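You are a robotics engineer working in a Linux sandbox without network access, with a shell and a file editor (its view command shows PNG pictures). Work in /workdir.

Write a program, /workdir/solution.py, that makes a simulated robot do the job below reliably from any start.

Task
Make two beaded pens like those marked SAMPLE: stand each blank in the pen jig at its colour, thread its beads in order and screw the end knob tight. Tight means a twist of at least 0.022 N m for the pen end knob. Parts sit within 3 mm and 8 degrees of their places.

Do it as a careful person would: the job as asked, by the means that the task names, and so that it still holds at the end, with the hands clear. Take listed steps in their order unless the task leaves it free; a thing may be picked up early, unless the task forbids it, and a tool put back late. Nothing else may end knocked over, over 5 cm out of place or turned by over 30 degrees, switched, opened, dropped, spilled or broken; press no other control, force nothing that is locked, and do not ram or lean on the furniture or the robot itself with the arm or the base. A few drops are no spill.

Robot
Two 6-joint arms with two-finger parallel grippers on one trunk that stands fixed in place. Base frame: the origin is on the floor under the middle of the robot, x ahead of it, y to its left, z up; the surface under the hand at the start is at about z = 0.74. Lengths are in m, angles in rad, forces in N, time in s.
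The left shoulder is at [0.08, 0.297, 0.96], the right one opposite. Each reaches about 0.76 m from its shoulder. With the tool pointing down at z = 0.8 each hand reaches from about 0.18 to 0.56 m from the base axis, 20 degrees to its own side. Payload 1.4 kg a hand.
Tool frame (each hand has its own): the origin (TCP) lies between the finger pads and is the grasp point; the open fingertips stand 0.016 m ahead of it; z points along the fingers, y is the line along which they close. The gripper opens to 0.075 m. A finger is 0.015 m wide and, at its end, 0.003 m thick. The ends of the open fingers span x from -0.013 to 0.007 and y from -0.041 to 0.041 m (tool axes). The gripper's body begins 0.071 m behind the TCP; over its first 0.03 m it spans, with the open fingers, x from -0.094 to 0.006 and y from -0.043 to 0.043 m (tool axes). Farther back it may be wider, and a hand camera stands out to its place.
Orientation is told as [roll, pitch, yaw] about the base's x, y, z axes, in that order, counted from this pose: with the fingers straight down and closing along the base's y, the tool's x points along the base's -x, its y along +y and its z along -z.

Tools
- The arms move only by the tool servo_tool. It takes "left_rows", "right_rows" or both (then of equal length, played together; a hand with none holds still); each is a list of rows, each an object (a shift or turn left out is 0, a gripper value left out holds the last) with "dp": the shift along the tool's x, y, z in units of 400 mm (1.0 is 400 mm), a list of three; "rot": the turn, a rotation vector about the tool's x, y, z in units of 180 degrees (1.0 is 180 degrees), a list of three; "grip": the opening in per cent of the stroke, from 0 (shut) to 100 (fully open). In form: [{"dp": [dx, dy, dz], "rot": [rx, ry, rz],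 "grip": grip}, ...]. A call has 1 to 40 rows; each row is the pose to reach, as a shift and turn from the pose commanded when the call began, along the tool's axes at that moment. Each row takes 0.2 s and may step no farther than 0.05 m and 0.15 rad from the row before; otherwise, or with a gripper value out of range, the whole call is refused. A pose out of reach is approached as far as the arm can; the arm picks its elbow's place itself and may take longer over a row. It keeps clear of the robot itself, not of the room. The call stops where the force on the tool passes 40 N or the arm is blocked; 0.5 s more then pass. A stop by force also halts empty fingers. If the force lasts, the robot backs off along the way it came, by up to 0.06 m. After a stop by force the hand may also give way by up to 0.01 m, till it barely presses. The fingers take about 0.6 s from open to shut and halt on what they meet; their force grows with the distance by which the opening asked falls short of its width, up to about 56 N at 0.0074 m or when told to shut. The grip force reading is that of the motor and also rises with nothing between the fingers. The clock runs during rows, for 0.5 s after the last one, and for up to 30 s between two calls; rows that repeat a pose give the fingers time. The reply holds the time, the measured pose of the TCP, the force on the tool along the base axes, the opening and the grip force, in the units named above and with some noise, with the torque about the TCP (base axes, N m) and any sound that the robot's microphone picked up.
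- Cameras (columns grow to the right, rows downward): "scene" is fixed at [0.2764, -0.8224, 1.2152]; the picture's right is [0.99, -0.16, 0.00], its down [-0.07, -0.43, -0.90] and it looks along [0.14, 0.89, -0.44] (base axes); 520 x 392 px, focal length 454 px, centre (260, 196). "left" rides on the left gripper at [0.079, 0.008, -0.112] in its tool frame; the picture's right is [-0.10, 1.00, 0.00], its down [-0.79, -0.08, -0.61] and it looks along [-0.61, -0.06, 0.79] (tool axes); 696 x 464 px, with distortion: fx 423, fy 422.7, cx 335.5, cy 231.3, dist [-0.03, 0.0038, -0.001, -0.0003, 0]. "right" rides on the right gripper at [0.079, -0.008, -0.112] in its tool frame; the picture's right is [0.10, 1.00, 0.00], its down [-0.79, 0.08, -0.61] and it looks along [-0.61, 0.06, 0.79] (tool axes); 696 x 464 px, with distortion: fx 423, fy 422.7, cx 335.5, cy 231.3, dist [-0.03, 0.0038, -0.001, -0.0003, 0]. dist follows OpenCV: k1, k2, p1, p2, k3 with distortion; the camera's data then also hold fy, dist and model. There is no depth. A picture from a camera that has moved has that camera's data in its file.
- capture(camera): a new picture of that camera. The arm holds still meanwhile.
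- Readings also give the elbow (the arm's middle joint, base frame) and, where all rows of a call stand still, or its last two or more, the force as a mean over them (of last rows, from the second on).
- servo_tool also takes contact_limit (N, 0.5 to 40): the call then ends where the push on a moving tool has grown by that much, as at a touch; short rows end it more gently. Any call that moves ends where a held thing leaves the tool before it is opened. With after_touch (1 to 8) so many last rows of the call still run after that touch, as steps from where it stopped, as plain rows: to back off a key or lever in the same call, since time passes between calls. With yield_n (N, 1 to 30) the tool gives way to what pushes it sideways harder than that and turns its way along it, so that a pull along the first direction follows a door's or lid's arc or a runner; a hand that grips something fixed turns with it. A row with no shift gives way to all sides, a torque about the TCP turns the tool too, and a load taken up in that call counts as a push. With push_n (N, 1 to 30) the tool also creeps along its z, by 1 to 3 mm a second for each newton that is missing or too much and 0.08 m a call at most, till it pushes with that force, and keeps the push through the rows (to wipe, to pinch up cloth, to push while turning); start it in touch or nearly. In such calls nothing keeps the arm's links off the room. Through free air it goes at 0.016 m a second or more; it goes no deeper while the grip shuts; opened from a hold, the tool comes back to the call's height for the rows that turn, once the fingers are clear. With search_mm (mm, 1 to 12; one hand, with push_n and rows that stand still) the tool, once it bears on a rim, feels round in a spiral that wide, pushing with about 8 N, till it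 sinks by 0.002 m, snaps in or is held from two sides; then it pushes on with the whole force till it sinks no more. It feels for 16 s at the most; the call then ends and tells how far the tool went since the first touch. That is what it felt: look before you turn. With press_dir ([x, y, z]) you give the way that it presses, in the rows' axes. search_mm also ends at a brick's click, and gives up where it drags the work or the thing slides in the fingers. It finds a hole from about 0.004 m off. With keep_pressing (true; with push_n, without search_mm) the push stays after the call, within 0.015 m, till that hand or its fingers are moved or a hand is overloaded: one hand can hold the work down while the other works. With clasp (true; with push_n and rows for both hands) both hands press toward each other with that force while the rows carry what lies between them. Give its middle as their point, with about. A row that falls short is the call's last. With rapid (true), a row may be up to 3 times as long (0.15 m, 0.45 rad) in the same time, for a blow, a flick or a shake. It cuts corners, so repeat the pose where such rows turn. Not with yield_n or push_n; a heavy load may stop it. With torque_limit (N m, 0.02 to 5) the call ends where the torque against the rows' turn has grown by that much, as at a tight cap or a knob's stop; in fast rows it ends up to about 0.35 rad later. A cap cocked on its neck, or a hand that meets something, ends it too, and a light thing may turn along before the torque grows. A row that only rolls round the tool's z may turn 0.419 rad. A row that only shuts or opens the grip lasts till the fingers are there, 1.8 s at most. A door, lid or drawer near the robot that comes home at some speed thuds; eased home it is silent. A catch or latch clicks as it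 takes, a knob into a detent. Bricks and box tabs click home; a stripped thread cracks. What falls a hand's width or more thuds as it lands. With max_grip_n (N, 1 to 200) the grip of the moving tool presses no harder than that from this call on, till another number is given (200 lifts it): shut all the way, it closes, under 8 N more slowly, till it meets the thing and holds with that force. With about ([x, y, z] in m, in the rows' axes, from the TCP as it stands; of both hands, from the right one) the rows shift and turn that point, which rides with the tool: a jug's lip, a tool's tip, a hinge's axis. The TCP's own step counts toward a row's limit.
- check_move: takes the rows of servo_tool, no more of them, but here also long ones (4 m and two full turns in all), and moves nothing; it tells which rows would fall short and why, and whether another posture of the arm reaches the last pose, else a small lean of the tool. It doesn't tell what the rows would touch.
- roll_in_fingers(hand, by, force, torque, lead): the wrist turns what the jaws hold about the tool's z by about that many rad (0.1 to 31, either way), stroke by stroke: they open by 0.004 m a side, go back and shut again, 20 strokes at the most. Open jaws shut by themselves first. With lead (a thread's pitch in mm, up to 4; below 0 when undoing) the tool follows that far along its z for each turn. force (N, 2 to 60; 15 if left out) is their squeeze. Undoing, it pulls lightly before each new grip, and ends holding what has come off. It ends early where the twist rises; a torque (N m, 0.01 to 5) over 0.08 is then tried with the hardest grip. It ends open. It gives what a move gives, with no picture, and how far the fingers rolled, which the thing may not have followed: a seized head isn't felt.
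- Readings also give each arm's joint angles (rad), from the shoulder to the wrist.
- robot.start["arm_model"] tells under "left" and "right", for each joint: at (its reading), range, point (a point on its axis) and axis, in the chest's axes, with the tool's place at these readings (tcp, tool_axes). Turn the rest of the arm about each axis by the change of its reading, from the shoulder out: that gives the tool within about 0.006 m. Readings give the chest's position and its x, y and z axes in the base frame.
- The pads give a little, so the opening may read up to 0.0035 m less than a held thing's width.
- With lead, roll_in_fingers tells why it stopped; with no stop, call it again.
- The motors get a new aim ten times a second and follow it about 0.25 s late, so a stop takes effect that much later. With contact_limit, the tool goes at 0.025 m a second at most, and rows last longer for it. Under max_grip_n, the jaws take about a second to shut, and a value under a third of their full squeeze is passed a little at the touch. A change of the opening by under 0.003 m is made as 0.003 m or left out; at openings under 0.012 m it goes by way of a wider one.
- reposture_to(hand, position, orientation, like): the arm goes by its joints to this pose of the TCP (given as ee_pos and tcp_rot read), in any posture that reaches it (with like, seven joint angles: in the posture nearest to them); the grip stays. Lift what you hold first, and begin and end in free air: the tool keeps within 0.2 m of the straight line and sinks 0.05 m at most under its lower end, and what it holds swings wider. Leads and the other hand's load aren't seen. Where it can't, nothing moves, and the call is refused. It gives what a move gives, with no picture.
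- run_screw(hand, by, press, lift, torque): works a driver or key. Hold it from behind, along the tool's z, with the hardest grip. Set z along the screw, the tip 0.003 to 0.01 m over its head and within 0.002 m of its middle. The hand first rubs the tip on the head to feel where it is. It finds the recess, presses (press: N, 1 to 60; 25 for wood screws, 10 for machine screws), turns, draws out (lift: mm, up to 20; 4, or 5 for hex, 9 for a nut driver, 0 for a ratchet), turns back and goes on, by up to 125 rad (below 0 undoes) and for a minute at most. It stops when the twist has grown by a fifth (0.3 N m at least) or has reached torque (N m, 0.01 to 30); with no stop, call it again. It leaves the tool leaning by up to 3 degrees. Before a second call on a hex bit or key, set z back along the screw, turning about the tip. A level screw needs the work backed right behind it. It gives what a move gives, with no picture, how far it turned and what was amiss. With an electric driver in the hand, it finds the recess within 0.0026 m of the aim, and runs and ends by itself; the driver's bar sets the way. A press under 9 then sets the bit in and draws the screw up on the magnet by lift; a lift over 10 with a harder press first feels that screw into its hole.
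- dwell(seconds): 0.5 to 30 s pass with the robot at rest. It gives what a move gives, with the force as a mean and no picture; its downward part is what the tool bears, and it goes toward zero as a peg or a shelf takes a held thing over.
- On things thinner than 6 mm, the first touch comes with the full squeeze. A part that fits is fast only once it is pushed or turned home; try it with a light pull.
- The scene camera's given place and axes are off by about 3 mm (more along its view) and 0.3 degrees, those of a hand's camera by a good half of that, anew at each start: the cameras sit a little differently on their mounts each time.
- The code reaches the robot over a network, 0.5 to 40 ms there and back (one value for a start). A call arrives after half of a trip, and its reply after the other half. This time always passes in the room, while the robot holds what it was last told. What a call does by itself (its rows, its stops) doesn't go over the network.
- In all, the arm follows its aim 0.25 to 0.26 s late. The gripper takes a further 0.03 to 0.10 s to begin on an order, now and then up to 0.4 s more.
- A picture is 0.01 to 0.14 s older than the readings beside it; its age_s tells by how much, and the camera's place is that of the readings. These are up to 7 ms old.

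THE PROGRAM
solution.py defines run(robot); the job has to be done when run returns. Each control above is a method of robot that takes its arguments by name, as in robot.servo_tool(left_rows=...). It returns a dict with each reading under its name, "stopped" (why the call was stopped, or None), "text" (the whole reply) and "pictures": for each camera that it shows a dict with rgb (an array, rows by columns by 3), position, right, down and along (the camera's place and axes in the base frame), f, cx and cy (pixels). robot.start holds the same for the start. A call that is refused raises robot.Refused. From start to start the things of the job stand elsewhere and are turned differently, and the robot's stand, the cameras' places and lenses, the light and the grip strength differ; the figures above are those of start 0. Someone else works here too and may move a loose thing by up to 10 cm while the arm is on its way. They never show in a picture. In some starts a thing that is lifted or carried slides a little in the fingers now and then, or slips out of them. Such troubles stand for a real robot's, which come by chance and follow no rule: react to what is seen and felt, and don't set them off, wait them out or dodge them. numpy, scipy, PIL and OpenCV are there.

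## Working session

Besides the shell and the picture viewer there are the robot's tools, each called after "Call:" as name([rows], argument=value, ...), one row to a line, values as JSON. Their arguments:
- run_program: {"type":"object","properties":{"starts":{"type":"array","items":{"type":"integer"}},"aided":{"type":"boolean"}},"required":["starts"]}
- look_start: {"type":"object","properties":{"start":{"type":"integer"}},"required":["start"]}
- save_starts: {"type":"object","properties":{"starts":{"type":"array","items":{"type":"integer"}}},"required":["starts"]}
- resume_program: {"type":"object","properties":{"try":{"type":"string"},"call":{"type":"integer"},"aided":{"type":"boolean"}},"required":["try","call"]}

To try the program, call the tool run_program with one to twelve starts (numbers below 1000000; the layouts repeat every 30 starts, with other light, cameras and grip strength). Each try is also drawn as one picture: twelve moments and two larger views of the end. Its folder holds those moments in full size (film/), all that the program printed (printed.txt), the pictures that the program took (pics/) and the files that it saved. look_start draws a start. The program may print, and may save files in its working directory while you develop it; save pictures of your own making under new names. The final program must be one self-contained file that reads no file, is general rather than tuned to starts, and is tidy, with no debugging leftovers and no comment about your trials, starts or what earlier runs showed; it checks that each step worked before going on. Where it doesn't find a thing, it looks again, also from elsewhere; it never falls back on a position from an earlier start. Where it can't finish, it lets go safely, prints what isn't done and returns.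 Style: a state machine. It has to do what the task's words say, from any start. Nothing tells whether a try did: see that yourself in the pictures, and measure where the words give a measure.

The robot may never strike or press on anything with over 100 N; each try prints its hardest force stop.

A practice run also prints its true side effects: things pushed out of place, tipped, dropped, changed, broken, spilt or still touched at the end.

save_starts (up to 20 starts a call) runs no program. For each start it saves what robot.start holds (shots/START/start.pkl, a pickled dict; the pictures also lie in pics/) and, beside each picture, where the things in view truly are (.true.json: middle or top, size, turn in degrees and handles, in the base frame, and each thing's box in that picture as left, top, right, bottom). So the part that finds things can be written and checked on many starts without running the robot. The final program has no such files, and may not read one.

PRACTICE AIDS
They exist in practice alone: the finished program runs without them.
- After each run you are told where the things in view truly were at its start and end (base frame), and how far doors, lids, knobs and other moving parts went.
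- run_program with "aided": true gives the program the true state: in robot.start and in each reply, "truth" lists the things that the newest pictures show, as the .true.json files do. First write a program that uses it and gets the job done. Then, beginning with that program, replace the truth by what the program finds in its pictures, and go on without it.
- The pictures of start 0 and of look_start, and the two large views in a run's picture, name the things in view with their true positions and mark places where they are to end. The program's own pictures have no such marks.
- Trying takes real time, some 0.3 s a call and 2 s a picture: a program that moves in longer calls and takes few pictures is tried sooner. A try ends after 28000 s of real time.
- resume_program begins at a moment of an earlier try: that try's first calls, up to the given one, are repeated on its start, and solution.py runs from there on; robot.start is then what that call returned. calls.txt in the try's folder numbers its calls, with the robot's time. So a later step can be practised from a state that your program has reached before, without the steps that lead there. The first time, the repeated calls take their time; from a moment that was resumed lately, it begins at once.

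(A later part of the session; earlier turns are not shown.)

```bash
cd /workdir && cat src/00_head.py src/10_geom.py src/20_arm.py
```

```text
"""Make two beaded pens: stand the blanks in the jig, thread the beads, screw the knobs on.

The arms calibrate themselves from their own pictures, find every part by fitting
its shape to what the cameras show, and line parts up with the rod while one hand
holds the part and the other hand's camera watches from the side.
"""
import itertools
import math
from dataclasses import dataclass, field

import cv2
import numpy as np
from scipy import ndimage
from scipy.sparse.csgraph import shortest_path
from scipy.spatial.distance import cdist
from scipy.spatial.transform import Rotation

MM = 1e-3
DEG = math.pi / 180
UP = np.array([0.0, 0.0, 1.0])
TABLE = 0.74


class Setback(Exception):
    """A step did not work out and has to be tried again or given up."""


# ---------------------------------------------------------------- geometry

def rot_x(a):
    c, s = math.cos(a), math.sin(a)
    return np.array([[1, 0, 0], [0, c, -s], [0, s, c]])


def rot_y(a):
    c, s = math.cos(a), math.sin(a)
    return np.array([[c, 0, s], [0, 1, 0], [-s, 0, c]])


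def rot_z(a):
    c, s = math.cos(a), math.sin(a)
    return np.array([[c, -s, 0], [s, c, 0], [0, 0, 1]])


def rot_exp(vector):
    return cv2.Rodrigues(np.asarray(vector, float))[0]


def rot_log(matrix):
    return Rotation.from_matrix(matrix).as_rotvec()


def norm(v):
    return np.linalg.norm(v, axis=-1)


def unit(v):
    v = np.asarray(v, float)
    return v / np.maximum(norm(v), 1e-12)[..., None]


def angle_between(a, b):
    return math.acos(np.clip(unit(a) @ unit(b), -1, 1))


def swing(a, b):
    """The smallest rotation that takes direction a to direction b."""
    axis = np.cross(a, b)
    if norm(axis) < 1e-9:
        axis = np.cross(a, [0.3, 0.5, 0.8])
    return rot_exp(unit(axis) * angle_between(a, b))


def wrap(a):
    return (a + math.pi) % (2 * math.pi) - math.pi


def level(v):
    return np.array([v[0], v[1], 0.0])


def heading(v):
    return math.atan2(v[1], v[0])


def intersect(origins, directions):
    """The point nearest to a bundle of rays."""
    d = unit(directions)
    across = np.eye(3) - d[:, :, None] * d[:, None, :]
    return np.linalg.solve(across.sum(0) + 1e-9 * np.eye(3), np.einsum('nij,nj->i', across, origins))


@dataclass
class Pose:
    p: np.ndarray
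    R: np.ndarray

    def __matmul__(self, other):
        return Pose(self.p + self.R @ other.p, self.R @ other.R)

    def inverse(self):
        return Pose(-self.R.T @ self.p, self.R.T)

    def apply(self, points):
        return np.asarray(points) @ self.R.T + self.p

    def local(self, points):
        return (np.asarray(points) - self.p) @ self.R

    def shifted(self, shift):
        return Pose(self.p + shift, self.R)

    def turned(self, R, about):
        return Pose(about + R @ (self.p - about), R @ self.R)

    def toward(self, other, t):
        return Pose(self.p + t * (other.p - self.p), self.R @ rot_exp(t * rot_log(self.R.T @ other.R)))


FINGERS_DOWN = np.diag([-1.0, 1.0, -1.0])


def attitude(yaw, pitch, roll=0.0):
    """Tool axes for fingers that point down, raised by pitch toward the heading yaw."""
    return rot_z(yaw) @ rot_y(-pitch) @ rot_x(roll) @ FINGERS_DOWN


# ---------------------------------------------------------------- arm model

JOINT_LOW = np.array([-2.583, -1.536, 0.26, -1.536, 0.035, -2.059])
JOINT_HIGH = np.array([3.019, 2.059, 3.054, 1.536, 3.107, 2.059])
UPPER_ARM = 0.264
FOREARM = np.array([-0.06, 0.0, 0.245])
WRIST_LINK = 0.074
WRIST_TO_TCP = np.array([0.044, 0.0, 0.1663])
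JOINT_SAG = np.array([0.0, 0.04, 0.04, 0.45, 0.55, 0.0]) * DEG      # per N m of gravity load
JOINT_PLAY = np.array([0.11, 0.0, 0.0, 0.09, 0.09, 0.0]) * DEG
CAMERA_TURN = {'left': [-0.49604, -0.54753, 1.60175], 'right': [-0.53352, -0.48400, 1.41570]}
FULL_GAP = 0.075
FINGER_TIP = 0.0153
# Sections through a finger in tool axes: z, x of the back edge, x of the front edge, thickness.
FINGER_SECTIONS = np.array([[FINGER_TIP, -0.0058, 0.006, 0.0028], [-0.011, -0.0262, 0.006, 0.0073],
                            [-0.035, -0.050, 0.007, 0.022], [-0.052, -0.094, 0.007, 0.035],
                            [-0.062, -0.094, 0.007, 0.035]])


def finger_corners(gap, sign, first=0, last=None):
    return np.array([[x, sign * (gap / 2 + y), z] for z, back, front, thick in FINGER_SECTIONS[first:last]
                     for x in (back, front) for y in (0, thick)])


def finger_spheres():
    """Spheres (x, y from the pad, z, radius) that fill one finger."""
    spheres = []
    for z in (0.0141, 0.0115, 0.0085, 0.005, 0.001, -0.0035, -0.009, -0.015, -0.022, -0.031, -0.042, -0.054):
        back, front, thick = (np.interp(-z, -FINGER_SECTIONS[:, 0], FINGER_SECTIONS[:, i]) for i in (1, 2, 3))
        radius = min(thick / 2, 0.009)
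        count = math.ceil((front - back - 2 * radius) / (1.8 * radius)) + 1
        for x in np.linspace(back + radius, front - radius, count):
            spheres += [(x, y, z, radius) for y in {radius, thick - radius}]
    return np.array(spheres)


FINGER_SPHERES = finger_spheres()
BODY_SPHERES = np.array([(x, y, -0.075, 0.016) for x in (-0.08, -0.055, -0.03, -0.005) for y in (-0.035, 0, 0.035)]
                        + [(-0.044, 0, z, 0.032) for z in (-0.11, -0.14, -0.17)]
                        + [(x, 0, -0.12, 0.01) for x in (0.0, 0.02, 0.04, 0.06)])


class Hand:
    """One arm: its kinematics, its calibration and what it was last told and last read."""

    def __init__(self, name, chest):
        self.name = name
        self.side = 1 if name == 'left' else -1
        self.base = np.array([0.06, 0.3 * self.side, 0.0]) + chest
        self.tool_at_zero = np.array([[1.0, 0, 0], [0, 0, -self.side], [0, self.side, 0]])
        self.mount = Pose(np.array([0.079, 0.0078 * self.side, -0.1124]), rot_exp(CAMERA_TURN[name]))
        self.offsets = np.zeros(6)      # true minus read zero of each joint
        self.shift = np.zeros(3)        # true minus read place of the whole arm
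        self.lag = 0.0          # the side of its play on which the first joint rests
        self.told = None        # commanded joint angles
        self.read = None        # joint angles that the motors report
        self.gap = FULL_GAP
        self.rest = self.solve(Pose(np.array([0.29, 0.33 * self.side, 1.0]), attitude(0, 0.3)))
        self.load = np.zeros((0, 4))    # spheres, in tool axes, around what the fingers hold

    def chain(self, q):
        """The tool pose, and a point on and the direction of each joint's axis."""
        plane = rot_z(-self.side * q[0])
        link = plane @ rot_y(q[1] + q[2] + q[3])
        shoulder = self.base + 0.02 * plane[:, 0]
        elbow = shoulder + plane @ rot_y(q[1])[:, 2] * UPPER_ARM
        knuckle = elbow + plane @ rot_y(q[1] + q[2]) @ FOREARM
        wrist = knuckle + link[:, 2] * WRIST_LINK
        flange = link @ rot_x(-self.side * q[4])
        R = flange @ rot_y(q[5]) @ self.tool_at_zero
        points = np.array([self.base, shoulder, elbow, knuckle, wrist, wrist])
        axes = np.array([-self.side * UP, *[plane[:, 1]] * 3, -self.side * link[:, 0], flange[:, 1]])
        return Pose(wrist + R @ WRIST_TO_TCP, R), points, axes

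    def solve(self, pose):
        """Joint angles of the ideal arm for a tool pose; None out of reach."""
        wrist = pose.p - pose.R @ WRIST_TO_TCP - self.base
        azimuth = heading(wrist)
        R = rot_z(-azimuth) @ pose.R
        yaw = math.acos(min(1.0, max(-1.0, -self.side * R[1, 2])))
        pitch = (math.atan2(R[0, 2], R[2, 2]) + 1) % (2 * math.pi) - 1
        out = math.hypot(wrist[0], wrist[1]) - 0.02 - WRIST_LINK * math.sin(pitch)
        high = wrist[2] - WRIST_LINK * math.cos(pitch)
        forearm = math.hypot(FOREARM[0], FOREARM[2])
        cosine = (out ** 2 + high ** 2 - UPPER_ARM ** 2 - forearm ** 2) / (2 * UPPER_ARM * forearm)
        if abs(cosine) > 1:
            return None
        bend = math.acos(cosine)
        shoulder = math.atan2(out, high) - math.atan2(forearm * math.sin(bend), UPPER_ARM + forearm * cosine)
        elbow = bend - math.atan2(FOREARM[0], FOREARM[2])
        rest = (rot_y(pitch) @ rot_x(-self.side * yaw)).T @ R @ self.tool_at_zero.T
        return np.array([-self.side * azimuth, shoulder, elbow, pitch - shoulder - elbow, yaw,
                         math.atan2(rest[0, 2], rest[0, 0])])

    def error(self, q):
        """True minus read joint angles: the zero offsets and the give under gravity."""
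        tool, points, axes = self.chain(q)
        masses = np.array([1.3, 1.0, 0.45, 1.1])
        centres = np.array([points[1:3].mean(0), points[2:4].mean(0), points[3:5].mean(0),
                            points[4] + 0.058 * tool.R[:, 2]])
        load = np.zeros(6)
        for j in range(1, 5):
            lever = masses[j - 1:] @ (centres[j - 1:] - points[j])
            load[j] = 9.81 * (axes[j, 1] * lever[0] - axes[j, 0] * lever[1])
        return self.offsets + JOINT_SAG * load + JOINT_PLAY * np.tanh(load / 0.05)

    def true_joints(self, q, lag=0.0):
        true = q + self.error(q)
        true[0] -= lag * JOINT_PLAY[0]
        return true

    def pose_at(self, q, lag=0.0):
        return self.chain(self.true_joints(q, lag))[0].shifted(self.shift)

    @property
    def pose(self):
        return self.pose_at(self.read, self.lag)

    @property
    def aim(self):
        return self.pose_at(self.told)

    def joints_for(self, pose, margin=0.03):
        """The joint angles to command so that the tool truly gets there; None out of reach."""
        q = self.solve(pose.shifted(-self.shift))
        if q is None:
            return None
        q = q - self.error(q)
        return q if self.freedom(q) > margin else None

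    @staticmethod
    def freedom(q):
        return min((q - JOINT_LOW).min(), (JOINT_HIGH - q).min())

    def tool_spheres(self, gap):
        fingers = [(FINGER_SPHERES + [0, gap / 2, 0, 0]) * [1, sign, 1, 1] for sign in (-1, 1)]
        camera = np.r_[self.mount.apply([0, 0, -0.012]), 0.018]
        return np.vstack([*fingers, BODY_SPHERES, camera, self.load])

    def spheres(self, q, gap):
        """Spheres (x, y, z, radius) around fingers, gripper, camera and arm at commanded angles q."""
        tool, points, axes = self.chain(self.true_joints(q))
        local = self.tool_spheres(gap)
        motor = -self.side * axes[4]
        links = [(*(points[4] + d * motor), 0.037) for d in (0.045, 0.07)]
        for a, b, count, radius in ((4, 3, 3, 0.04), (3, 2, 8, 0.045), (2, 1, 6, 0.05)):
            links += [(*point, radius) for point in np.linspace(points[a], points[b], count)[1:]]
        return np.vstack([np.c_[tool.apply(local[:, :3]), local[:, 3]], links]) + np.r_[self.shift, 0]



@dataclass
class Solid:
    """An upright box, grown sideways by a radius; with no length and width it is a cylinder."""
    x: float
    y: float
    low: float
    high: float
    radius: float = 0.0
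    length: float = 0.0
    width: float = 0.0
    yaw: float = 0.0


class Space:
    """The table and the solids on it."""

    def __init__(self, solids=()):
        rows = [(s.x, s.y, s.low, s.high, s.radius, s.length / 2, s.width / 2, s.yaw) for s in solids]
        self.solids = np.array(rows).reshape(-1, 8)

    def distances(self, spheres):
        """How far each sphere is from each solid."""
        x, y, low, high, radius, length, width, yaw = self.solids.T
        dx, dy, z = spheres[:, :1] - x, spheres[:, 1:2] - y, spheres[:, 2:3]
        along, across = abs(dx * np.cos(yaw) + dy * np.sin(yaw)) - length, abs(dy * np.cos(yaw) - dx * np.sin(yaw)) - width
        side = np.hypot(np.maximum(along, 0), np.maximum(across, 0)) + np.minimum(np.maximum(along, across), 0) - radius
        over = np.maximum(z - high, low - z)
        return np.hypot(np.maximum(side, 0), np.maximum(over, 0)) + np.minimum(np.maximum(side, over), 0) - spheres[:, 3:]

    def clearance(self, spheres, table=True):
        floor = (spheres[:, 2] - spheres[:, 3]).min() - TABLE if table else 1.0
        return min(floor, self.distances(spheres).min(initial=1.0))


def separation(a, b):
    """The smallest gap between two sets of spheres."""
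    return (cdist(a[:, :3], b[:, :3]) - a[:, 3:] - b[:, 3]).min()
```

```bash
cd /workdir && cat src/30_rig.py src/40_calib.py
```

```text
# ---------------------------------------------------------------- pictures and motion

class View:
    """A picture, the pose of its camera and where the hands were."""

    def __init__(self, picture, name, hands):
        self.name = name
        self.rgb = np.asarray(picture['rgb'])
        self.focal = np.array([picture['f'], picture.get('fy', picture['f'])])
        self.centre = np.array([picture['cx'], picture['cy']])
        self.dist = np.array(picture.get('dist', np.zeros(5)), float)
        axes = Rotation.from_matrix(np.array([picture[k] for k in ('right', 'down', 'along')]).T).as_matrix()
        self.camera = Pose(np.array(picture['position'], float), axes)
        self.arms = {h.name: (h.read.copy(), h.lag, h.gap) for h in hands}
        self.tools = {}
        self.place(hands)

    def place(self, hands):
        """Work out the true poses of the tools and of the camera from the calibration."""
        for hand in hands:
            q, lag, gap = self.arms[hand.name]
            self.tools[hand.name] = (hand.pose_at(q, lag), gap)
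            if hand.name == self.name:
                self.camera = self.tools[hand.name][0] @ hand.mount

    def project(self, points):
        local = self.camera.local(points)
        xy = np.clip(local[..., :2] / np.maximum(local[..., 2:], 5 * MM), -2, 2)
        x, y = xy[..., 0], xy[..., 1]
        k1, k2, p1, p2, _ = self.dist
        r2 = x * x + y * y
        radial = 1 + k1 * r2 + k2 * r2 * r2
        bent = np.stack([x * radial + 2 * p1 * x * y + p2 * (r2 + 2 * x * x),
                         y * radial + p1 * (r2 + 2 * y * y) + 2 * p2 * x * y], -1)
        return bent * self.focal + self.centre

    def sight(self, pixels):
        """Unit directions of pixels in the camera's axes."""
        pixels = np.asarray(pixels, float)
        xy = cv2.undistortPoints(((pixels - self.centre) / self.focal).reshape(-1, 1, 2), np.eye(3), self.dist)
        xy = xy.reshape(pixels.shape)
        return unit(np.concatenate([xy, np.ones_like(xy[..., :1])], -1))

    def rays(self, pixels):
        return self.sight(pixels) @ self.camera.R.T

    def at_height(self, pixels, z):
        rays = self.rays(pixels)
        return self.camera.p + rays * ((z - self.camera.p[2]) / np.minimum(rays[..., 2:], -1e-3))

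    def scale(self, point):
        """Pixels per metre at a point."""
        return self.focal[0] / max(self.camera.local(point)[2], 0.01)

    def inside(self, pixels, border=0):
        size = np.array(self.rgb.shape[1::-1])
        return ((pixels >= border) & (pixels <= size - 1 - border)).all(-1)

    def cover(self, grow=0, hands=('left', 'right')):
        """A mask of what the grippers hide."""
        mask = np.zeros(self.rgb.shape[:2], np.uint8)
        for name in hands:
            tool, gap = self.tools[name]
            solids = [finger_corners(gap, sign, i, i + 2) for sign in (-1, 1) for i in range(len(FINGER_SECTIONS) - 1)]
            solids.append(np.array(list(itertools.product((-0.094, 0.009), (-0.05, 0.05), (-0.06, -0.09)))))
            if name != self.name:
                solids.append(np.array(list(itertools.product((-0.075, -0.013), (-0.03, 0.03), (-0.09, -0.24)))))
            for solid in solids:
                points = tool.apply(solid)
                if (self.camera.local(points)[:, 2] > 0.01).all():
                    hull = cv2.convexHull(self.project(points).astype(np.float32))
                    cv2.fillConvexPoly(mask, np.int32(np.round(hull * 16)), 1, shift=4)
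        if grow:
            mask = cv2.dilate(mask, cv2.getStructuringElement(cv2.MORPH_ELLIPSE, (2 * grow + 1,) * 2))
        return mask > 0


class Rig:
    """Sends joint paths to the robot as tool rows and keeps track of its readings."""

    def __init__(self, robot):
        self.robot = robot
        chest = np.array([0.0, 0.0, round(robot.start['chest position'][2], 2)])
        self.hands = [Hand('left', chest), Hand('right', chest)]
        self.left, self.right = self.hands
        self.note(robot.start)
        for hand in self.hands:
            hand.told = hand.read.copy()

    def other(self, hand):
        return self.right if hand is self.left else self.left

    def note(self, reply):
        self.reply = reply
        for hand in self.hands:
            R = Rotation.from_euler('xyz', reply[f'{hand.name}_tcp_rot']).as_matrix() @ FINGERS_DOWN
            pose = Pose(np.array(reply[f'{hand.name}_ee_pos'], float), R)
            q = np.array(reply[f'{hand.name}_joint angles'], float)[[0, 1, 3, 4, 5, 6]]
            tool, points, axes = hand.chain(q)
            jacobian = np.vstack([np.cross(axes, tool.p - points).T / 0.15, axes.T / 0.7, np.eye(6)])
            q += np.linalg.lstsq(jacobian, np.r_[(pose.p - tool.p) / 0.15, rot_log(R @ tool.R.T) / 0.7, np.zeros(6)],
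                                 rcond=None)[0]
            if hand.read is not None:
                hand.lag = float(np.clip(hand.lag + (q[0] - hand.read[0]) / JOINT_PLAY[0], -1, 1))
            hand.read = q
            hand.gap = reply[f'{hand.name}_finger_gap']

    def look(self, name):
        return View(self.robot.capture(camera=name)['pictures'][name], name, self.hands)

    def send(self, paths, gaps=None, **options):
        """Play joint paths of equal length, one row a waypoint. Returns why the robot stopped, if it did."""
        length = len(next(iter(paths.values())))
        for first in range(0, length, 40):
            rows = {}
            for hand, path in paths.items():
                origin = hand.chain(hand.told)[0].inverse()
                steps = [origin @ hand.chain(q)[0] for q in path[first:first + 40]]
                grip = {'grip': float(np.clip(100 * gaps[hand] / FULL_GAP, 0, 100))} if gaps and hand in gaps else {}
                rows[f'{hand.name}_rows'] = [{'dp': (s.p / 0.4).tolist(), 'rot': (rot_log(s.R) / math.pi).tolist(), **grip}
                                             for s in steps]
            self.note(self.robot.servo_tool(**rows, **options))
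            stopped = self.reply['stopped']
            for hand, path in paths.items():
                played = [hand.told] + path[first:first + 40]
                hand.told = self.progress(hand, played) if stopped else played[-1].copy()
            if stopped:
                return stopped
        return None

    @staticmethod
    def progress(hand, path):
        """The point of a joint path at which a stopped hand stands."""
        fine = np.concatenate([np.linspace(a, b, 25) for a, b in zip(path, path[1:])])
        here = hand.chain(hand.read)[0].p
        return min(fine, key=lambda q: norm(hand.chain(q)[0].p - here) + 0.01 * norm(q - hand.read))

    @staticmethod
    def sweep(hand, start, end, step=0.035):
        """Waypoints on the straight joint path, each within a row's reach of the one before."""
        count = 1
        while True:
            path = list(np.linspace(start, end, count + 1))
            tools = [hand.chain(q)[0] for q in path]
            excess = max(max(norm(b.p - a.p) / step, norm(rot_log(a.R.T @ b.R)) / 0.135)
                         for a, b in zip(tools, tools[1:]))
            if excess <= 1:
                return path[1:]
            count = max(count + 1, int(count * excess))

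    def move_together(self, targets, gaps=None):
        paths = {hand: self.sweep(hand, hand.told, q) for hand, q in targets.items()}
        length = max(map(len, paths.values()))
        return self.send({hand: list(np.linspace(hand.told, q, length + 1)[1:]) for hand, q in targets.items()}, gaps)

    def route(self, hand, goal, space, gap):
        """Corners of a joint path to goal that keeps clear of the solids and of the other arm; None if there is none."""
        other = self.other(hand)
        theirs = other.spheres(other.told, other.gap)

        def room(q):
            spheres = hand.spheres(q, gap)
            return min(space.clearance(spheres), separation(spheres, theirs) - 0.008)

        ends = [(hand.pose_at(q), room(q)) for q in (hand.told, goal)]

        def free(a, b):
            for q in self.sweep(hand, a, b, 0.008):
                tcp = hand.pose_at(q).p
                if room(q) < min(0.02, *(left - MM + 0.2 * norm(tcp - end.p) for end, left in ends)):
                    return False
            return True

        corners = [hand.told, goal, hand.rest, hand.solve(Pose(np.array([0.4, 0.25 * hand.side, 1.05]), attitude(0, 0.8)))]
        for (end, _), rise, back in itertools.product(ends, (0, 0.05, 0.12, 0.23), (0, 0.06, 0.14)):
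            q = hand.joints_for(end.shifted(rise * UP - back * unit(level(end.p - hand.base))))
            if q is not None and rise + back and room(q) > 0.008:
                corners.append(q)
        places = np.array([np.r_[hand.pose_at(q).p, 0.1 * q] for q in corners])
        cost = cdist(places, places) + 0.05
        checked = set()
        while True:
            before = shortest_path(cost, indices=0, return_predecessors=True)[1]
            if before[1] < 0:
                return None
            way = [1]
            while way[0]:
                way.insert(0, before[way[0]])
            legs = [leg for leg in zip(way, way[1:]) if leg not in checked]
            blocked = next((leg for leg in legs if not free(corners[leg[0]], corners[leg[1]]) or checked.add(leg)), None)
            if blocked is None:
                return [corners[k] for k in way[1:]]
            cost[blocked] = cost[blocked[::-1]] = np.inf

    def travel(self, hand, goal, space, gap=None):
        corners = self.route(hand, goal, space, max(hand.gap, gap or 0))
        if corners is None:
            raise Setback(f'no free way for the {hand.name} hand')
        path = []
        for start, end in zip([hand.told] + corners, corners):
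            path += self.sweep(hand, start, end) + [end]
        stopped = self.send({hand: path}, None if gap is None else {hand: gap})
        if stopped:
            raise Setback(f'the {hand.name} hand was stopped: {stopped}')

    def line(self, hand, start, end, step):
        """Joint waypoints that take the tool straight from one pose to another."""
        count = max(1, math.ceil(max(norm(end.p - start.p) / step, norm(rot_log(start.R.T @ end.R)) / 0.1)))
        path = [hand.joints_for(start.toward(end, t), 0.0) for t in np.linspace(0, 1, count + 1)[1:]]
        if any(q is None for q in path):
            raise Setback(f'out of reach for the {hand.name} hand')
        return path

    def glide(self, hand, *poses, step=0.01, gap=None, **options):
        path = []
        for start, end in zip((hand.aim,) + poses, poses):
            path += self.line(hand, start, end, step)
        return self.send({hand: path}, None if gap is None else {hand: gap}, **options)

    def settle(self, hand, goal, tolerance, hop=0.016, tries=8):
        """Come down on goal again and again, aiming off by what friction took, till the tool stands there."""
        target, above = hand.joints_for(goal, 0.0), hand.joints_for(goal.shifted(hop * UP), 0.0)
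        if target is None or above is None:
            raise Setback(f'out of reach for the {hand.name} hand')
        bias = np.zeros(6)
        for attempt in range(tries):
            path = self.sweep(hand, hand.told, above + bias) + list(np.linspace(above, target, 3) + bias)
            if self.send({hand: path}):
                raise Setback(f'the {hand.name} hand was stopped')
            miss = hand.pose.p - goal.p
            print('   settle', miss * 1000, (hand.read - target) / DEG)
            if norm(miss * [1, 1, 0.35]) < tolerance * (1 + 0.15 * attempt):
                break
            bias -= (0.8 if attempt < 2 else 0.5) * (hand.read - target)

    def dip(self, hand, depth, step=0.003):
        """Lower the tool by the shoulder alone, so that no other joint can jerk it aside."""
        tool, points, axes = hand.chain(hand.read)
        rate = -np.cross(axes[1], tool.p - points[1])[2]
        start = hand.read.copy()
        start[1] = hand.told[1]
        turns = np.linspace(0, depth / rate, math.ceil(depth / step) + 1)
        return self.send({hand: [start + turn * np.eye(6)[1] for turn in turns]})

    def grip(self, hand, gap, **options):
        self.send({hand: [hand.told]}, {hand: gap}, **options)

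    def viewpoints(self, hand, target, space, merit, ranges, slopes, other_at=None, spare=0.025):
        """Joint angles from which the hand's camera sees target, the best by merit(sight line, range) first."""
        other = self.other(hand)
        theirs = other.spheres(other.told if other_at is None else other_at, other.gap)
        options = []
        for bearing, slope, reach in itertools.product(np.arange(0, 360, 12) * DEG, slopes, ranges):
            sight = attitude(bearing, math.pi / 2 - slope)
            for dip, lean in itertools.product((0.15, -0.08, -0.3), (0, -0.45, 0.45)):
                R = sight @ rot_z(lean) @ rot_y(dip - math.asin(hand.mount.R[0, 2]))
                pose = Pose(target - reach * sight[:, 2] - R @ hand.mount.p, R)
                q = hand.solve(pose)
                if q is not None and hand.freedom(q) > 0.12:
                    worth = merit(sight[:, 2], reach) - 0.1 * abs(lean) - 0.1 * abs(dip) - 0.03 * norm(q - hand.told)
                    options.append((worth, pose, sight[:, 2], reach))
        for _, pose, sight, reach in sorted(options, key=lambda option: -option[0]):
            q = hand.joints_for(pose)
            if q is None:
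                continue
            spheres = hand.spheres(q, FULL_GAP)
            beam = np.array([(*(target - d * sight), 0.004 + 0.03 * d) for d in np.arange(spare, reach, 0.008)])
            if (min(space.clearance(spheres), separation(spheres, theirs) - 0.012) > 0.015
                    and min(space.clearance(beam, False), separation(beam, theirs)) > 0):
                yield q

# ---------------------------------------------------------------- self-calibration

# Survey poses of the left hand, mirrored for the right: x, y, z, yaw, pitch, roll (degrees).
SURVEY = [(0.27, 0.37, 0.92, 10, -22, 0), (0.41, 0.40, 0.93, 15, -8, 0), (0.50, 0.36, 1.00, -10, 12, 8),
          (0.38, 0.42, 0.95, -40, 5, -12), (0.45, 0.24, 0.99, -60, 27, -8), (0.54, 0.19, 1.02, -20, 28, 0),
          (0.45, 0.15, 1.02, -15, 35, 12), (0.41, 0.10, 0.97, 5, 0, -14), (0.34, 0.10, 0.91, -30, -12, 0),
          (0.24, 0.12, 0.91, -20, -18, 5), (0.31, 0.12, 0.86, -30, 25, 10), (0.35, 0.20, 0.88, -75, 20, 0),
          (0.36, 0.17, 0.95, -15, 48, -10), (0.29, 0.29, 0.90, 20, 12, 10)]
ARM_SPREAD = np.r_[np.array([0.45, 0.4, 0.4, 2.5, 1.5, 3.0]) * DEG, [1.0 * MM] * 3]    # joint offsets and shift


def sample(image, pixels):
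    """Bilinear values of a float image at an array of pixel positions."""
    shape = pixels.shape[:-1]
    grid = pixels.reshape(-1, shape[-1], 2).astype(np.float32)
    parts = [cv2.remap(image, grid[i:i + 30000], None, cv2.INTER_LINEAR, borderMode=cv2.BORDER_REPLICATE)
             for i in range(0, len(grid), 30000)]
    return np.concatenate(parts).reshape(shape + image.shape[2:])


def fit_mount(hand, views):
    """Shift the camera on its mount till the model's fingertips cover those in its pictures."""
    grey = np.mean([np.log(v.rgb.mean(2) + 10) for v in views], 0).astype(np.float32)
    grey = cv2.GaussianBlur(grey, (0, 0), 0.8)
    view = views[0]
    (_, back, front, thick), (z1, back1, front1, thick1) = FINGER_SECTIONS[:2]
    edges = [((back1, 0, z1), (back, 0, FINGER_TIP), 14), ((back, 0, FINGER_TIP), (front, 0, FINGER_TIP), 8),
             ((front, 0, FINGER_TIP), (front, thick, FINGER_TIP), 8),
             ((front, thick, FINGER_TIP), (front1, thick1, z1), 16)]
    tool, gap = view.tools[hand.name]
    points, normals = [], []
    for sign, (a, b, count) in itertools.product((-1, 1), edges):
        line = (np.linspace(a, b, count + 2)[1:-1] + [0, gap / 2, 0]) * [1, sign, 1]
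        along = unit(np.diff(view.project(tool.apply(line[[0, -1]])), axis=0)[0])
        points.append(tool.apply(line))
        normals += [sign * np.array([along[1], -along[0]])] * count
    points, normals = np.vstack(points), np.array(normals)
    best = np.zeros(3)
    for step, reach in ((0.5 * MM, 10), (0.12 * MM, 5)):
        shifts = best + step * np.array(list(itertools.product(range(-reach, reach + 1), repeat=3)))
        pixels = view.project(points - (shifts @ tool.R.T)[:, None])
        contrast = sample(grey, pixels + normals) - sample(grey, pixels - normals)
        best = shifts[np.argmax(np.tanh(contrast / 0.6).mean(1) - 0.002 * (norm(shifts) / MM) ** 2 / 4)]
    hand.mount = hand.mount.shifted(best)


def match_views(views):
    """Pairs of sight lines that show the same feature: first view, second view, and both directions."""
    sift = cv2.SIFT_create(700, contrastThreshold=0.02, enable_precise_upscale=True)
    features = []
    for view in views:
        free = np.uint8(~view.cover(10))
        points, codes = sift.detectAndCompute(cv2.cvtColor(view.rgb, cv2.COLOR_RGB2GRAY), free)
        keep = [i for i, point in enumerate(points) if point.size < 14]
        features.append((view.sight([points[i].pt for i in keep]), np.sqrt(codes[keep] / codes[keep].sum(1)[:, None]))
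                        if len(keep) > 10 else None)
    pairs = []
    for i, j in itertools.combinations([k for k, f in enumerate(features) if f], 2):
        likeness = features[i][1] @ features[j][1].T
        best = likeness.argmax(1)
        second, first = np.sqrt(np.maximum(2 - 2 * np.partition(likeness, -2, axis=1)[:, -2:], 0)).T
        good = np.flatnonzero((first < 0.75 * second) & (first < 0.4) & (likeness.argmax(0)[best] == np.arange(len(best))))
        good = good[np.argsort(first[good])][:60]
        pairs += [(i, j, *features[i][0][k], *features[j][0][best[k]]) for k in good]
    pairs = np.array(pairs).reshape(-1, 8)
    return pairs[:, 0].astype(int), pairs[:, 1].astype(int), pairs[:, 2:5], pairs[:, 5:]


def fit_offsets(hands, views):
    """Find the joints' zero offsets that make all sight lines to common features meet.

    Returns the share of the matches that the fit explains and their number."""
    i, j, sight_i, sight_j = match_views(views)
    owner = [[hand.name for hand in hands].index(view.name) for view in views]
    wobble = np.array([0.08, 0.04, 0.04, 0.06, 0.06, 0.08]) * DEG
    spread = np.r_[ARM_SPREAD, ARM_SPREAD, np.tile(wobble, len(views))]
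    x = np.zeros(len(spread))
    for tolerance in np.r_[np.geomspace(0.08, 0.0015, 18), [0.0015] * 4]:
        places, axes, moves = [], [], np.zeros((len(views), 6, len(x)))
        anchors = []
        for hand, own in zip(hands, (x[:9], x[9:18])):
            # The readings of an arm are nearly true at the spot of the table that lies ahead of its shoulder.
            spot = Pose(np.array([0.48, 0.3 * hand.side, TABLE]), FINGERS_DOWN)
            hand.offsets = own[:6].copy()
            tool, points, joints = hand.chain(hand.true_joints(hand.solve(spot)))
            hand.shift = spot.p - tool.p + own[6:]
            anchors.append(np.c_[-np.cross(joints, tool.p - points).T, np.eye(3)])
        for n, (view, k) in enumerate(zip(views, owner)):
            own = slice(18 + 6 * n, 24 + 6 * n)
            tool, points, joints = hands[k].chain(hands[k].true_joints(*view.arms[view.name][:2]) + x[own])
            camera = tool @ hands[k].mount
            places.append(camera.p + hands[k].shift)
            axes.append(camera.R)
            moves[n, :, own] = moves[n, :, 9 * k:9 * k + 6] = np.vstack([joints.T, np.cross(joints, camera.p - points).T])
            moves[n, 3:, 9 * k:9 * k + 9] += anchors[k]
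        places, axes = np.array(places), np.array(axes)
        a, b = np.einsum('nij,nj->ni', axes[i], sight_i), np.einsum('nij,nj->ni', axes[j], sight_j)
        base = places[j] - places[i]
        normal = np.cross(a, b)
        range_a = (np.cross(base, b) * normal).sum(1) / (norm(normal) ** 2 + 1e-9)
        range_b = (np.cross(base, a) * normal).sum(1) / (norm(normal) ** 2 + 1e-9)
        size = np.hypot(norm(np.cross(base, a)), norm(np.cross(base, b))) + 1e-6
        miss = (base * normal).sum(1) / size
        sound = (np.minimum(range_a, range_b) > 0.06) & (places[i, 2] + range_a * a[:, 2] > TABLE - 0.02 - 3 * tolerance)
        weight = sound / (1 + (miss / tolerance) ** 2) / tolerance
        flat = miss[:, None] / size[:, None]
        by_base = normal - flat * (2 * base - a * (a * base).sum(1)[:, None] - b * (b * base).sum(1)[:, None])
        by_i = np.c_[np.cross(a, np.cross(b, base) + flat * base * (a * base).sum(1)[:, None]), -by_base]
        by_j = np.c_[np.cross(b, np.cross(base, a) + flat * base * (b * base).sum(1)[:, None]), by_base]
        rows = (np.einsum('nk,nkm->nm', by_i, moves[i]) + np.einsum('nk,nkm->nm', by_j, moves[j])) * (weight / size)[:, None]
        x -= np.linalg.solve(0.3 * rows.T @ rows + np.diag(spread ** -2), 0.3 * rows.T @ (weight * miss) + x / spread ** 2)
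    for view in views:
        view.place(hands)
    explained = sound & (abs(miss) < 0.003)
    return explained.mean(), explained.sum()
```

```bash
cd /workdir && cat dev/xp.py dev/data.py; cat runs/017_start0/printed.txt
```

```text
import sys,pickle,os;sys.path.insert(0,'/workdir/dev')
from data import *
def setup(robot,calib,state=None):
    rig=Rig(robot)
    for h,(m,o,t) in zip(rig.hands,pickle.load(open(calib,'rb'))): h.mount,h.offsets,h.shift=m,o,t
    if state:
        for h,(q,l) in zip(rig.hands,pickle.load(open(state,'rb'))): h.told=q;h.load=l
    return rig
def save(rig): pickle.dump([(h.told,h.load) for h in rig.hands],open('state.pkl','wb'))
def solids0():
    S=[Solid(.497,-.04,.74,.79,0,.06,.13),Solid(.647,-.21,.74,.785,0,.06,.13),Solid(.647,-.175,.74,.922,.012),Solid(.647,-.245,.74,.922,.012),
       Solid(.617,.176,.74,.78,0,.12,.055,-69*DEG),Solid(.405,.174,.74,.771,0,.18,.095,-85*DEG),Solid(.48,-.25,.74,.765,0,.18,.095,-90*DEG)]
    return S
def pen(x,y): return [Solid(x,y,.74,.835,.007),Solid(x,y,.74,.92,.002)]
def watch(rig,h,target,space,near=None,dist=.16,elev=(15,25,35),prefer=None):
    """pose of h so that its camera looks at target"""
    o=rig.other(h);theirs=o.spheres(o.told if near is None else near,o.gap);best=None
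    for az in np.arange(-180,180,10)*DEG:
        for el in elev:
          for off in(0.1,.25):
            d=np.array([np.cos(az)*np.cos(el*DEG),np.sin(az)*np.cos(el*DEG),-np.sin(el*DEG)])
            R=attitude(az,(90-37.7-el)*DEG+off);P=Pose(target-d*dist-R@h.mount.p,R);q=h.joints_for(P,.08)
            if q is None:continue
            S=h.spheres(q,.075);c=min(space.clearance(S),separation(S,theirs)-.01)
            if c<.012:continue
            sc=abs(np.sin(az-prefer))+min(c,.03)*5-el*.005
            if best is None or sc>best[0]:best=(sc,q,az/DEG,el,c)
    print('watch',None if best is None else best[2:]);return None if best is None else best[1]
VIEWS=[]
def snap(rig,h,tag):
    r=rig.robot.capture(camera=h.name);v=View(r['pictures'][h.name],h.name,rig.hands);v.tag=tag;v.truth=r.get('truth');VIEWS.append(v)
    cv2.imwrite(f'{len(VIEWS):02d}_{tag}.png',v.rgb[::-1,::-1,::-1]);pickle.dump(VIEWS,open('views.pkl','wb'));return v
def tr(v,name):
    return [(t['centre'],t['tilt'],t['yaw'],t['foot_top_z']) for t in v.truth if name in t['name']]
def st(rig,h,tag=''):
    r=rig.reply;print(tag,'pos',h.pose.p*1000,'err',(h.pose.p-h.aim.p)*1000,'F',r[h.name+'_contact_force'],'T',r[h.name+'_wrist_torque'],'gap',h.gap,r[h.name+'_grip_force'],r['stopped'] or '',r.get('sound') or '')
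def where(v,name,near):
    c=[t for t in v.truth if name in t['name']]
    return min(c,key=lambda t:norm(np.array(t['centre'])-near)) if c else None
def pick(rig,h,c,yaw,pitch,width,space,local=(0.001,0,.009),force=15):
    A=attitude(yaw*DEG,pitch*DEG);G=Pose(np.array(c)-A@local,A);gap=width+.014
    print('clear',Space().clearance(h.spheres(h.joints_for(G),gap)))
    rig.travel(h,h.joints_for(G.shifted(.045*UP)),space,gap);snap(rig,h,'above')
    rig.glide(h,G.shifted(.012*UP),step=.005);e=h.pose.p-h.aim.p;snap(rig,h,'near');st(rig,h,'near')
    rig.glide(h,G.shifted(-e),step=.003);st(rig,h,'at');print(' miss',(h.pose.p-G.p)*1000);snap(rig,h,'at')
    rig.grip(h,0,max_grip_n=force);st(rig,h,'grip')
    rig.glide(h,G.shifted(.05*UP));v=snap(rig,h,'lifted');return v
def thread(rig,h,name,hh,tip,yaw,pitch,space,off=(0,0),depth=.03,local=(0.001,0,.009),release=True):
    o=rig.other(h);A=attitude(yaw*DEG,pitch*DEG);goal=tip+(hh+.004)*UP+np.r_[off,0];P=Pose(goal-A@local,A)
    rig.travel(h,h.joints_for(P.shifted(.025*UP)),space)
    q=next(rig.viewpoints(o,tip,space,lambda d,r:abs(np.sin(heading(d)-yaw*DEG-np.sign(wrap(heading(d)-yaw*DEG))*.35))-2*r,(.2,.23,.26,.32),np.radians([5,15,28]),h.joints_for(P)))
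    rig.travel(o,q,space)
    for k in range(5):
        rig.glide(h,P.shifted(.015*UP),P.shifted(.015*UP),P,step=.008);v=snap(rig,h,'own');w=snap(rig,o,'side');t=where(v,name,goal) or where(w,name,goal)
        e=np.array(t['centre'])-goal;print('off',e*1000,t['tilt'],h.pose.local(t['centre'])*1000)
        if norm(e[:2])<.0008:break
        P=P.shifted(-e*.8)
    rig.glide(h,P.shifted(-.012*UP),step=.002,contact_limit=5);st(rig,h,'in');v=snap(rig,h,'own');w=snap(rig,o,'side');print(tr(w,name),tr(w,'pink pen'))
    if not release: return P
    rig.glide(h,P.shifted(-depth*UP),step=.004,contact_limit=5);st(rig,h,'deep');w=snap(rig,o,'side');print(tr(w,name),tr(w,'pink pen'))
    rig.grip(h,h.gap+.014);w=snap(rig,o,'side');print(tr(w,name),tr(w,'pink pen'))
    rig.glide(h,h.aim.shifted(-.04*unit(level(A[:,2]))+.01*UP))
def capture_test(rig,h,name,hh,tip,yaw,pitch,space,offs,local=(0.001,0,.009)):
    A=attitude(yaw*DEG,pitch*DEG);goal=tip+(hh+.004)*UP;fw=unit(level(A[:,2]));lf=np.cross(UP,fw)
    rig.travel(h,h.joints_for(Pose(goal-A@local+.025*UP,A)),space);corr=np.zeros(3)
    for a,b in offs:
        v=snap(rig,h,'own');t=where(v,name,goal);loc=h.pose.local(t['centre']);want=goal+(a*fw+b*lf)*MM;P=Pose(want-A@loc,A)
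        for k in range(4):
            rig.glide(h,P.shifted(corr+.016*UP),P.shifted(corr+.016*UP),step=.02);rig.glide(h,P.shifted(corr),step=.004)
            e=h.pose.apply(loc)-want;corr-=.8*e
            if norm(e[:2])<.0005:break
        v=snap(rig,h,'hover');t=where(v,name,goal);e0=h.pose.apply(loc)-goal
        top=h.aim;tr_=[]
        for d in(.006,.012,.018):
            s=rig.glide(h,top.shifted(-d*UP),step=.002);e=h.pose.apply(loc)-goal;tr_.append(np.round([e@fw*1e3,e@lf*1e3,e[2]*1e3+4,rig.reply[h.name+'_contact_force'][2]],1).tolist())
        v=snap(rig,h,'down');t=where(v,name,goal);b_=where(v,'pink pen',goal)
        print((a,b),'hover',np.round([e0@fw*1e3,e0@lf*1e3],1),tr_,'bead',t['centre'],t['tilt'],'blank',b_ and (b_['centre'],b_['tilt']),s or '')
        rig.glide(h,top.shifted(.016*UP),step=.005)
    return Pose(goal-A@loc+corr,A)
def pick(rig,h,c,yaw,pitch,width,space,local=(-0.001,0,.008),force=20):
    A=attitude(yaw*DEG,pitch*DEG);G=Pose(np.array(c)-A@local,A);gap=width+.014
    rig.travel(h,h.joints_for(G.shifted(.045*UP)),space,gap);snap(rig,h,'above')
    rig.settle(h,G.shifted(.022*UP),.001);snap(rig,h,'near');e=h.pose.p-h.aim.p
    rig.glide(h,G.shifted(-e),step=.008);print(' miss',(h.pose.p-G.p)*1000);snap(rig,h,'at')
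    rig.grip(h,0,max_grip_n=force);st(rig,h,'grip')
    rig.glide(h,G.shifted(.05*UP));v=snap(rig,h,'lifted');return v
def put(rig,h,name,hh,tip,yaw,pitch,space,deep=.03,dip=.01):
    A=attitude(yaw*DEG,pitch*DEG);goal=tip+(hh+.003)*UP;fw=unit(level(A[:,2]));lf=np.cross(UP,fw)
    rig.travel(h,h.joints_for(Pose(goal-A@[0,0,.009]+.025*UP,A)),space)
    for k in range(4):
        v=snap(rig,h,'own');t=where(v,name,goal);loc=h.pose.local(t['centre']);b=where(v,'pink pen',goal)
        if b: goal[:2]=tip[:2]+2*(np.array(b['centre'][:2])-tip[:2])*.7
        P=Pose(goal-A@loc,A);rig.settle(h,P,.0005);snap(rig,h,'hover');e0=h.pose.apply(loc)-goal
        rig.dip(h,dip);e=h.pose.apply(loc)-goal;v=snap(rig,h,'down');t=where(v,name,goal)
        print(name,'hover',np.array([e0@fw,e0@lf,e0[2]+.003])*1e3,'dip',np.array([e@fw,e@lf,e[2]+.003])*1e3,t['centre'],t['tilt'],tr(v,'pink pen'))
        if e[2]+.003<-.003 or not deep:break
        rig.glide(h,P.shifted(.016*UP))
    if deep:
        rig.glide(h,P.shifted(-deep*UP),step=.005);rig.grip(h,h.gap+.014);rig.glide(h,h.aim.shifted(-.04*fw+.01*UP))
    return P,loc
import sys,pickle,glob,os;sys.path.insert(0,'/workdir/dev')
from pens import *
np.set_printoptions(precision=2,suppress=True,linewidth=200)
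def surveys():
    return sorted(glob.glob('/workdir/runs/01[01]_start*/survey.pkl'),key=lambda f:int(f.split('start')[1].split('/')[0]))
def load(f,cache=True):
    c=f.replace('survey.pkl','calib.pkl')
    views,truth=pickle.load(open(f,'rb'))
    hands=[Hand(n,np.array([0,0,.96])) for n in('left','right')]
    if cache and os.path.exists(c):
        for h,(m,o,t) in zip(hands,pickle.load(open(c,'rb'))): h.mount,h.offsets,h.shift=m,o,t
    else:
        for h in hands: fit_mount(h,[v for v in views if v.name==h.name])
        for v in views:v.place(hands)
        fit_offsets(hands,views);pickle.dump([(h.mount,h.offsets,h.shift) for h in hands],open(c,'wb'))
    for v in views:v.place(hands)
    return hands,views,truth
def num(f): return int(f.split('start')[1].split('/')[0])
def sheet(ims,cols,out,sc=1):
    ims=[cv2.resize(i,None,fx=sc,fy=sc,interpolation=cv2.INTER_AREA if sc<1 else cv2.INTER_CUBIC) if sc!=1 else i for i in ims]
    ims=[np.dstack([i]*3) if i.ndim==2 else i for i in ims]
    H=max(i.shape[0] for i in ims);W=max(i.shape[1] for i in ims)
    ims=[cv2.copyMakeBorder(np.uint8(np.clip(i,0,255)),0,H-i.shape[0]+1,0,W-i.shape[1]+1,0) for i in ims]
    while len(ims)%cols: ims.append(ims[0]*0)
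    cv2.imwrite(out,np.vstack([np.hstack(ims[i:i+cols]) for i in range(0,len(ims),cols)])[...,::-1])
def table_colour(v):
    g=np.stack(np.meshgrid(np.arange(4,696,8),np.arange(4,464,8)),-1);P=v.at_height(g,TABLE);m=~v.cover(6)[g[...,1],g[...,0]]
    m&=(P[...,0]>.24)&(P[...,0]<.74)&(abs(P[...,1])<.55)&(v.rays(g)[...,2]<-.15)
    c=v.rgb[g[...,1],g[...,0]][m].astype(float)
    return np.median(c,0) if m.sum()>100 else np.zeros(3)*np.nan
def balance(views):
    for n in('left','right'):
        g=100/np.nanmedian([table_colour(v) for v in views if v.name==n],0)
        for v in views:
            if v.name==n: v.bal=np.minimum(v.rgb*g,255*g.min()).astype(np.float32)
def mosaic(views,xs,ys,z,rng=.5,steep=.5):
    gy,gx=np.meshgrid(ys,xs);G=np.stack([gx,gy,gx*0+z],-1);S=[]
    for v in views:
        px=v.project(G);ok=v.inside(px)&(v.camera.local(G)[...,2]>.05)&(norm(G-v.camera.p)<rng)&(sample(np.float32(v.cover(5)),px)<.1)&(unit(G-v.camera.p)[...,2]<-steep)
        S.append(np.where(ok[...,None],sample(v.bal,px),np.nan).astype(np.float32))
    return np.nan_to_num(np.nanmedian(S,0))
start yaw -34.6 F [-1.3, -0.2, 0.1] T [0.02, 0.02, 0.02] gap 0.0132 knob ([0.493, 0.001, 0.911], 2, -113.0) blank (2, -79.0) ball -24.0  []
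[(-130, None), (-120, None), (-110, None), (-100, np.float64(0.31)), (-90, np.float64(0.55)), (-80, np.float64(0.73)), (-70, np.float64(0.87)), (-60, np.float64(0.97)), (-50, np.float64(1.04)), (-40, np.float64(1.07)), (-30, np.float64(1.07)), (-20, np.float64(1.04)), (-10, np.float64(0.98)), (0, np.float64(0.88)), (10, np.float64(0.75)), (20, np.float64(0.57)), (30, np.float64(0.33)), (40, None), (50, None)]
turn yaw -54.2 F [-4.1, 1.8, -0.8] T [-0.02, -0.05, 0.05] gap 0.0132 knob ([0.496, 0.0, 0.91], 1, -133.0) blank (2, -79.0) ball -24.0  []
turn yaw -74.8 F [-7.7, 4.0, -2.1] T [0.02, -0.04, 0.05] gap 0.0132 knob ([0.495, -0.001, 0.91], 1, -153.0) blank (2, -79.0) ball -24.0  []
open yaw -74.8 F [0.1, -0.1, -0.4] T [0.0, 0.03, 0.04] gap 0.0282 knob ([0.481, 0.034, 0.789], 57, 162.0) blank (2, -79.0) ball -24.0  ['heard: thud']
back yaw 6.1 F [-1.8, 1.8, -0.7] T [-0.08, -0.05, -0.03] gap 0.0282 knob ([0.333, -0.013, 0.747], 90, -114.0) blank (2, -79.0) ball -24.0  []
shut yaw 5.4 F [2.0, -1.4, 0.2] T [-0.1, 0.06, 0.01] gap 0.0018 knob ([0.333, -0.013, 0.747], 90, -114.0) blank (2, -80.0) ball -24.0  []
half yaw -34.4 F [2.4, -1.5, 1.2] T [0.07, 0.06, 0.07] gap 0.0018 knob ([0.333, -0.013, 0.747], 90, -114.0) blank (1, -120.0) ball -24.0  []
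turn yaw -74.7 F [-6.9, 2.4, -0.2] T [-0.02, -0.07, 0.02] gap 0.0018 knob ([0.333, -0.013, 0.747], 90, -114.0) blank (1, -160.0) ball -24.0  []
open yaw -74.9 F [-2.6, 1.4, -0.5] T [-0.01, -0.06, 0.03] gap 0.0278 knob ([0.333, -0.013, 0.747], 90, -114.0) blank (1, -159.0) ball -24.0  []
back yaw 6.2 F [-3.4, 4.0, -1.8] T [-0.03, 0.0, -0.03] gap 0.0278 knob ([0.333, -0.013, 0.747], 90, -114.0) blank (1, -159.0) ball -24.0  []
shut yaw 5.7 F [0.9, -0.4, -0.2] T [0.03, 0.02, 0.02] gap 0.0018 knob ([0.333, -0.013, 0.747], 90, -114.0) blank (1, -161.0) ball -24.0  []
half yaw -34.4 F [4.0, -3.8, 1.4] T [0.04, 0.1, 0.03] gap 0.0018 knob ([0.333, -0.013, 0.747], 90, -114.0) blank (1, 159.0) ball -24.0  []
turn yaw -74.7 F [-8.6, 3.1, -0.3] T [-0.05, -0.12, 0.08] gap 0.0018 knob ([0.333, -0.013, 0.747], 90, -114.0) blank (0, 119.0) ball -24.0  []
open yaw -74.6 F [1.5, -1.2, 0.0] T [0.03, 0.03, -0.02] gap 0.0278 knob ([0.333, -0.013, 0.747], 90, -114.0) blank (0, 119.0) ball -24.0  []
back yaw 6.3 F [-4.0, 3.3, -1.7] T [-0.03, -0.03, -0.06] gap 0.0278 knob ([0.333, -0.013, 0.747], 90, -114.0) blank (0, 119.0) ball -24.0  []
shut yaw 5.7 F [-1.1, 1.3, -0.8] T [-0.04, -0.02, 0.0] gap 0.0016 knob ([0.333, -0.013, 0.747], 90, -114.0) blank (2, 122.0) ball -24.0  []
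half yaw -33.9 F [0.3, 0.1, 0.1] T [0.01, 0.0, 0.04] gap 0.0016 knob ([0.333, -0.013, 0.747], 90, -114.0) blank (1, 83.0) ball -24.0  []
turn yaw -74.7 F [7.6, -5.8, 1.5] T [0.01, 0.06, 0.06] gap 0.0018 knob ([0.333, -0.013, 0.747], 90, -114.0) blank (0, 42.0) ball -24.0  []
open yaw -74.9 F [-1.3, 0.7, -0.5] T [-0.04, 0.02, 0.01] gap 0.0276 knob ([0.333, -0.013, 0.747], 90, -114.0) blank (1, 43.0) ball -24.0  []
back yaw 6.7 F [-7.4, 8.6, -2.9] T [-0.11, -0.04, 0.0] gap 0.0276 knob ([0.333, -0.013, 0.747], 90, -114.0) blank (1, 43.0) ball -24.0  []
shut yaw 5.5 F [-2.9, 2.9, -0.3] T [-0.08, -0.02, -0.01] gap 0.0018 knob ([0.333, -0.013, 0.747], 90, -114.0) blank (2, 42.0) ball -24.0  []
half yaw -34.5 F [2.9, -2.1, 1.0] T [-0.01, 0.01, 0.03] gap 0.0018 knob ([0.333, -0.013, 0.747], 90, -114.0) blank (1, 2.0) ball -24.0  []
turn yaw -74.1 F [5.7, -3.7, 2.1] T [0.11, 0.05, 0.1] gap 0.0018 knob ([0.333, -0.013, 0.747], 90, -114.0) blank (1, -38.0) ball -24.0  []
open yaw -74.2 F [-1.6, 0.4, -0.2] T [0.0, -0.06, 0.02] gap 0.0278 knob ([0.333, -0.013, 0.747], 90, -114.0) blank (0, -38.0) ball -24.0  []
back yaw 6.4 F [-3.6, 3.6, -0.9] T [-0.05, -0.02, -0.08] gap 0.0278 knob ([0.333, -0.013, 0.747], 90, -114.0) blank (0, -38.0) ball -24.0  []
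shut yaw 6.1 F [-2.9, 1.3, 0.1] T [-0.02, -0.05, 0.01] gap 0.0012 knob ([0.333, -0.013, 0.747], 90, -114.0) blank (2, -36.0) ball -24.0  []
half yaw -34.6 F [-6.2, 3.5, -1.2] T [-0.05, -0.11, 0.08] gap 0.0016 knob ([0.333, -0.013, 0.747], 90, -114.0) blank (1, -76.0) ball -24.0  []
turn yaw -74.4 F [3.7, -2.1, 0.1] T [-0.02, -0.03, 0.01] gap 0.0018 knob ([0.333, -0.013, 0.747], 90, -114.0) blank (1, -115.0) ball -24.0  []
```

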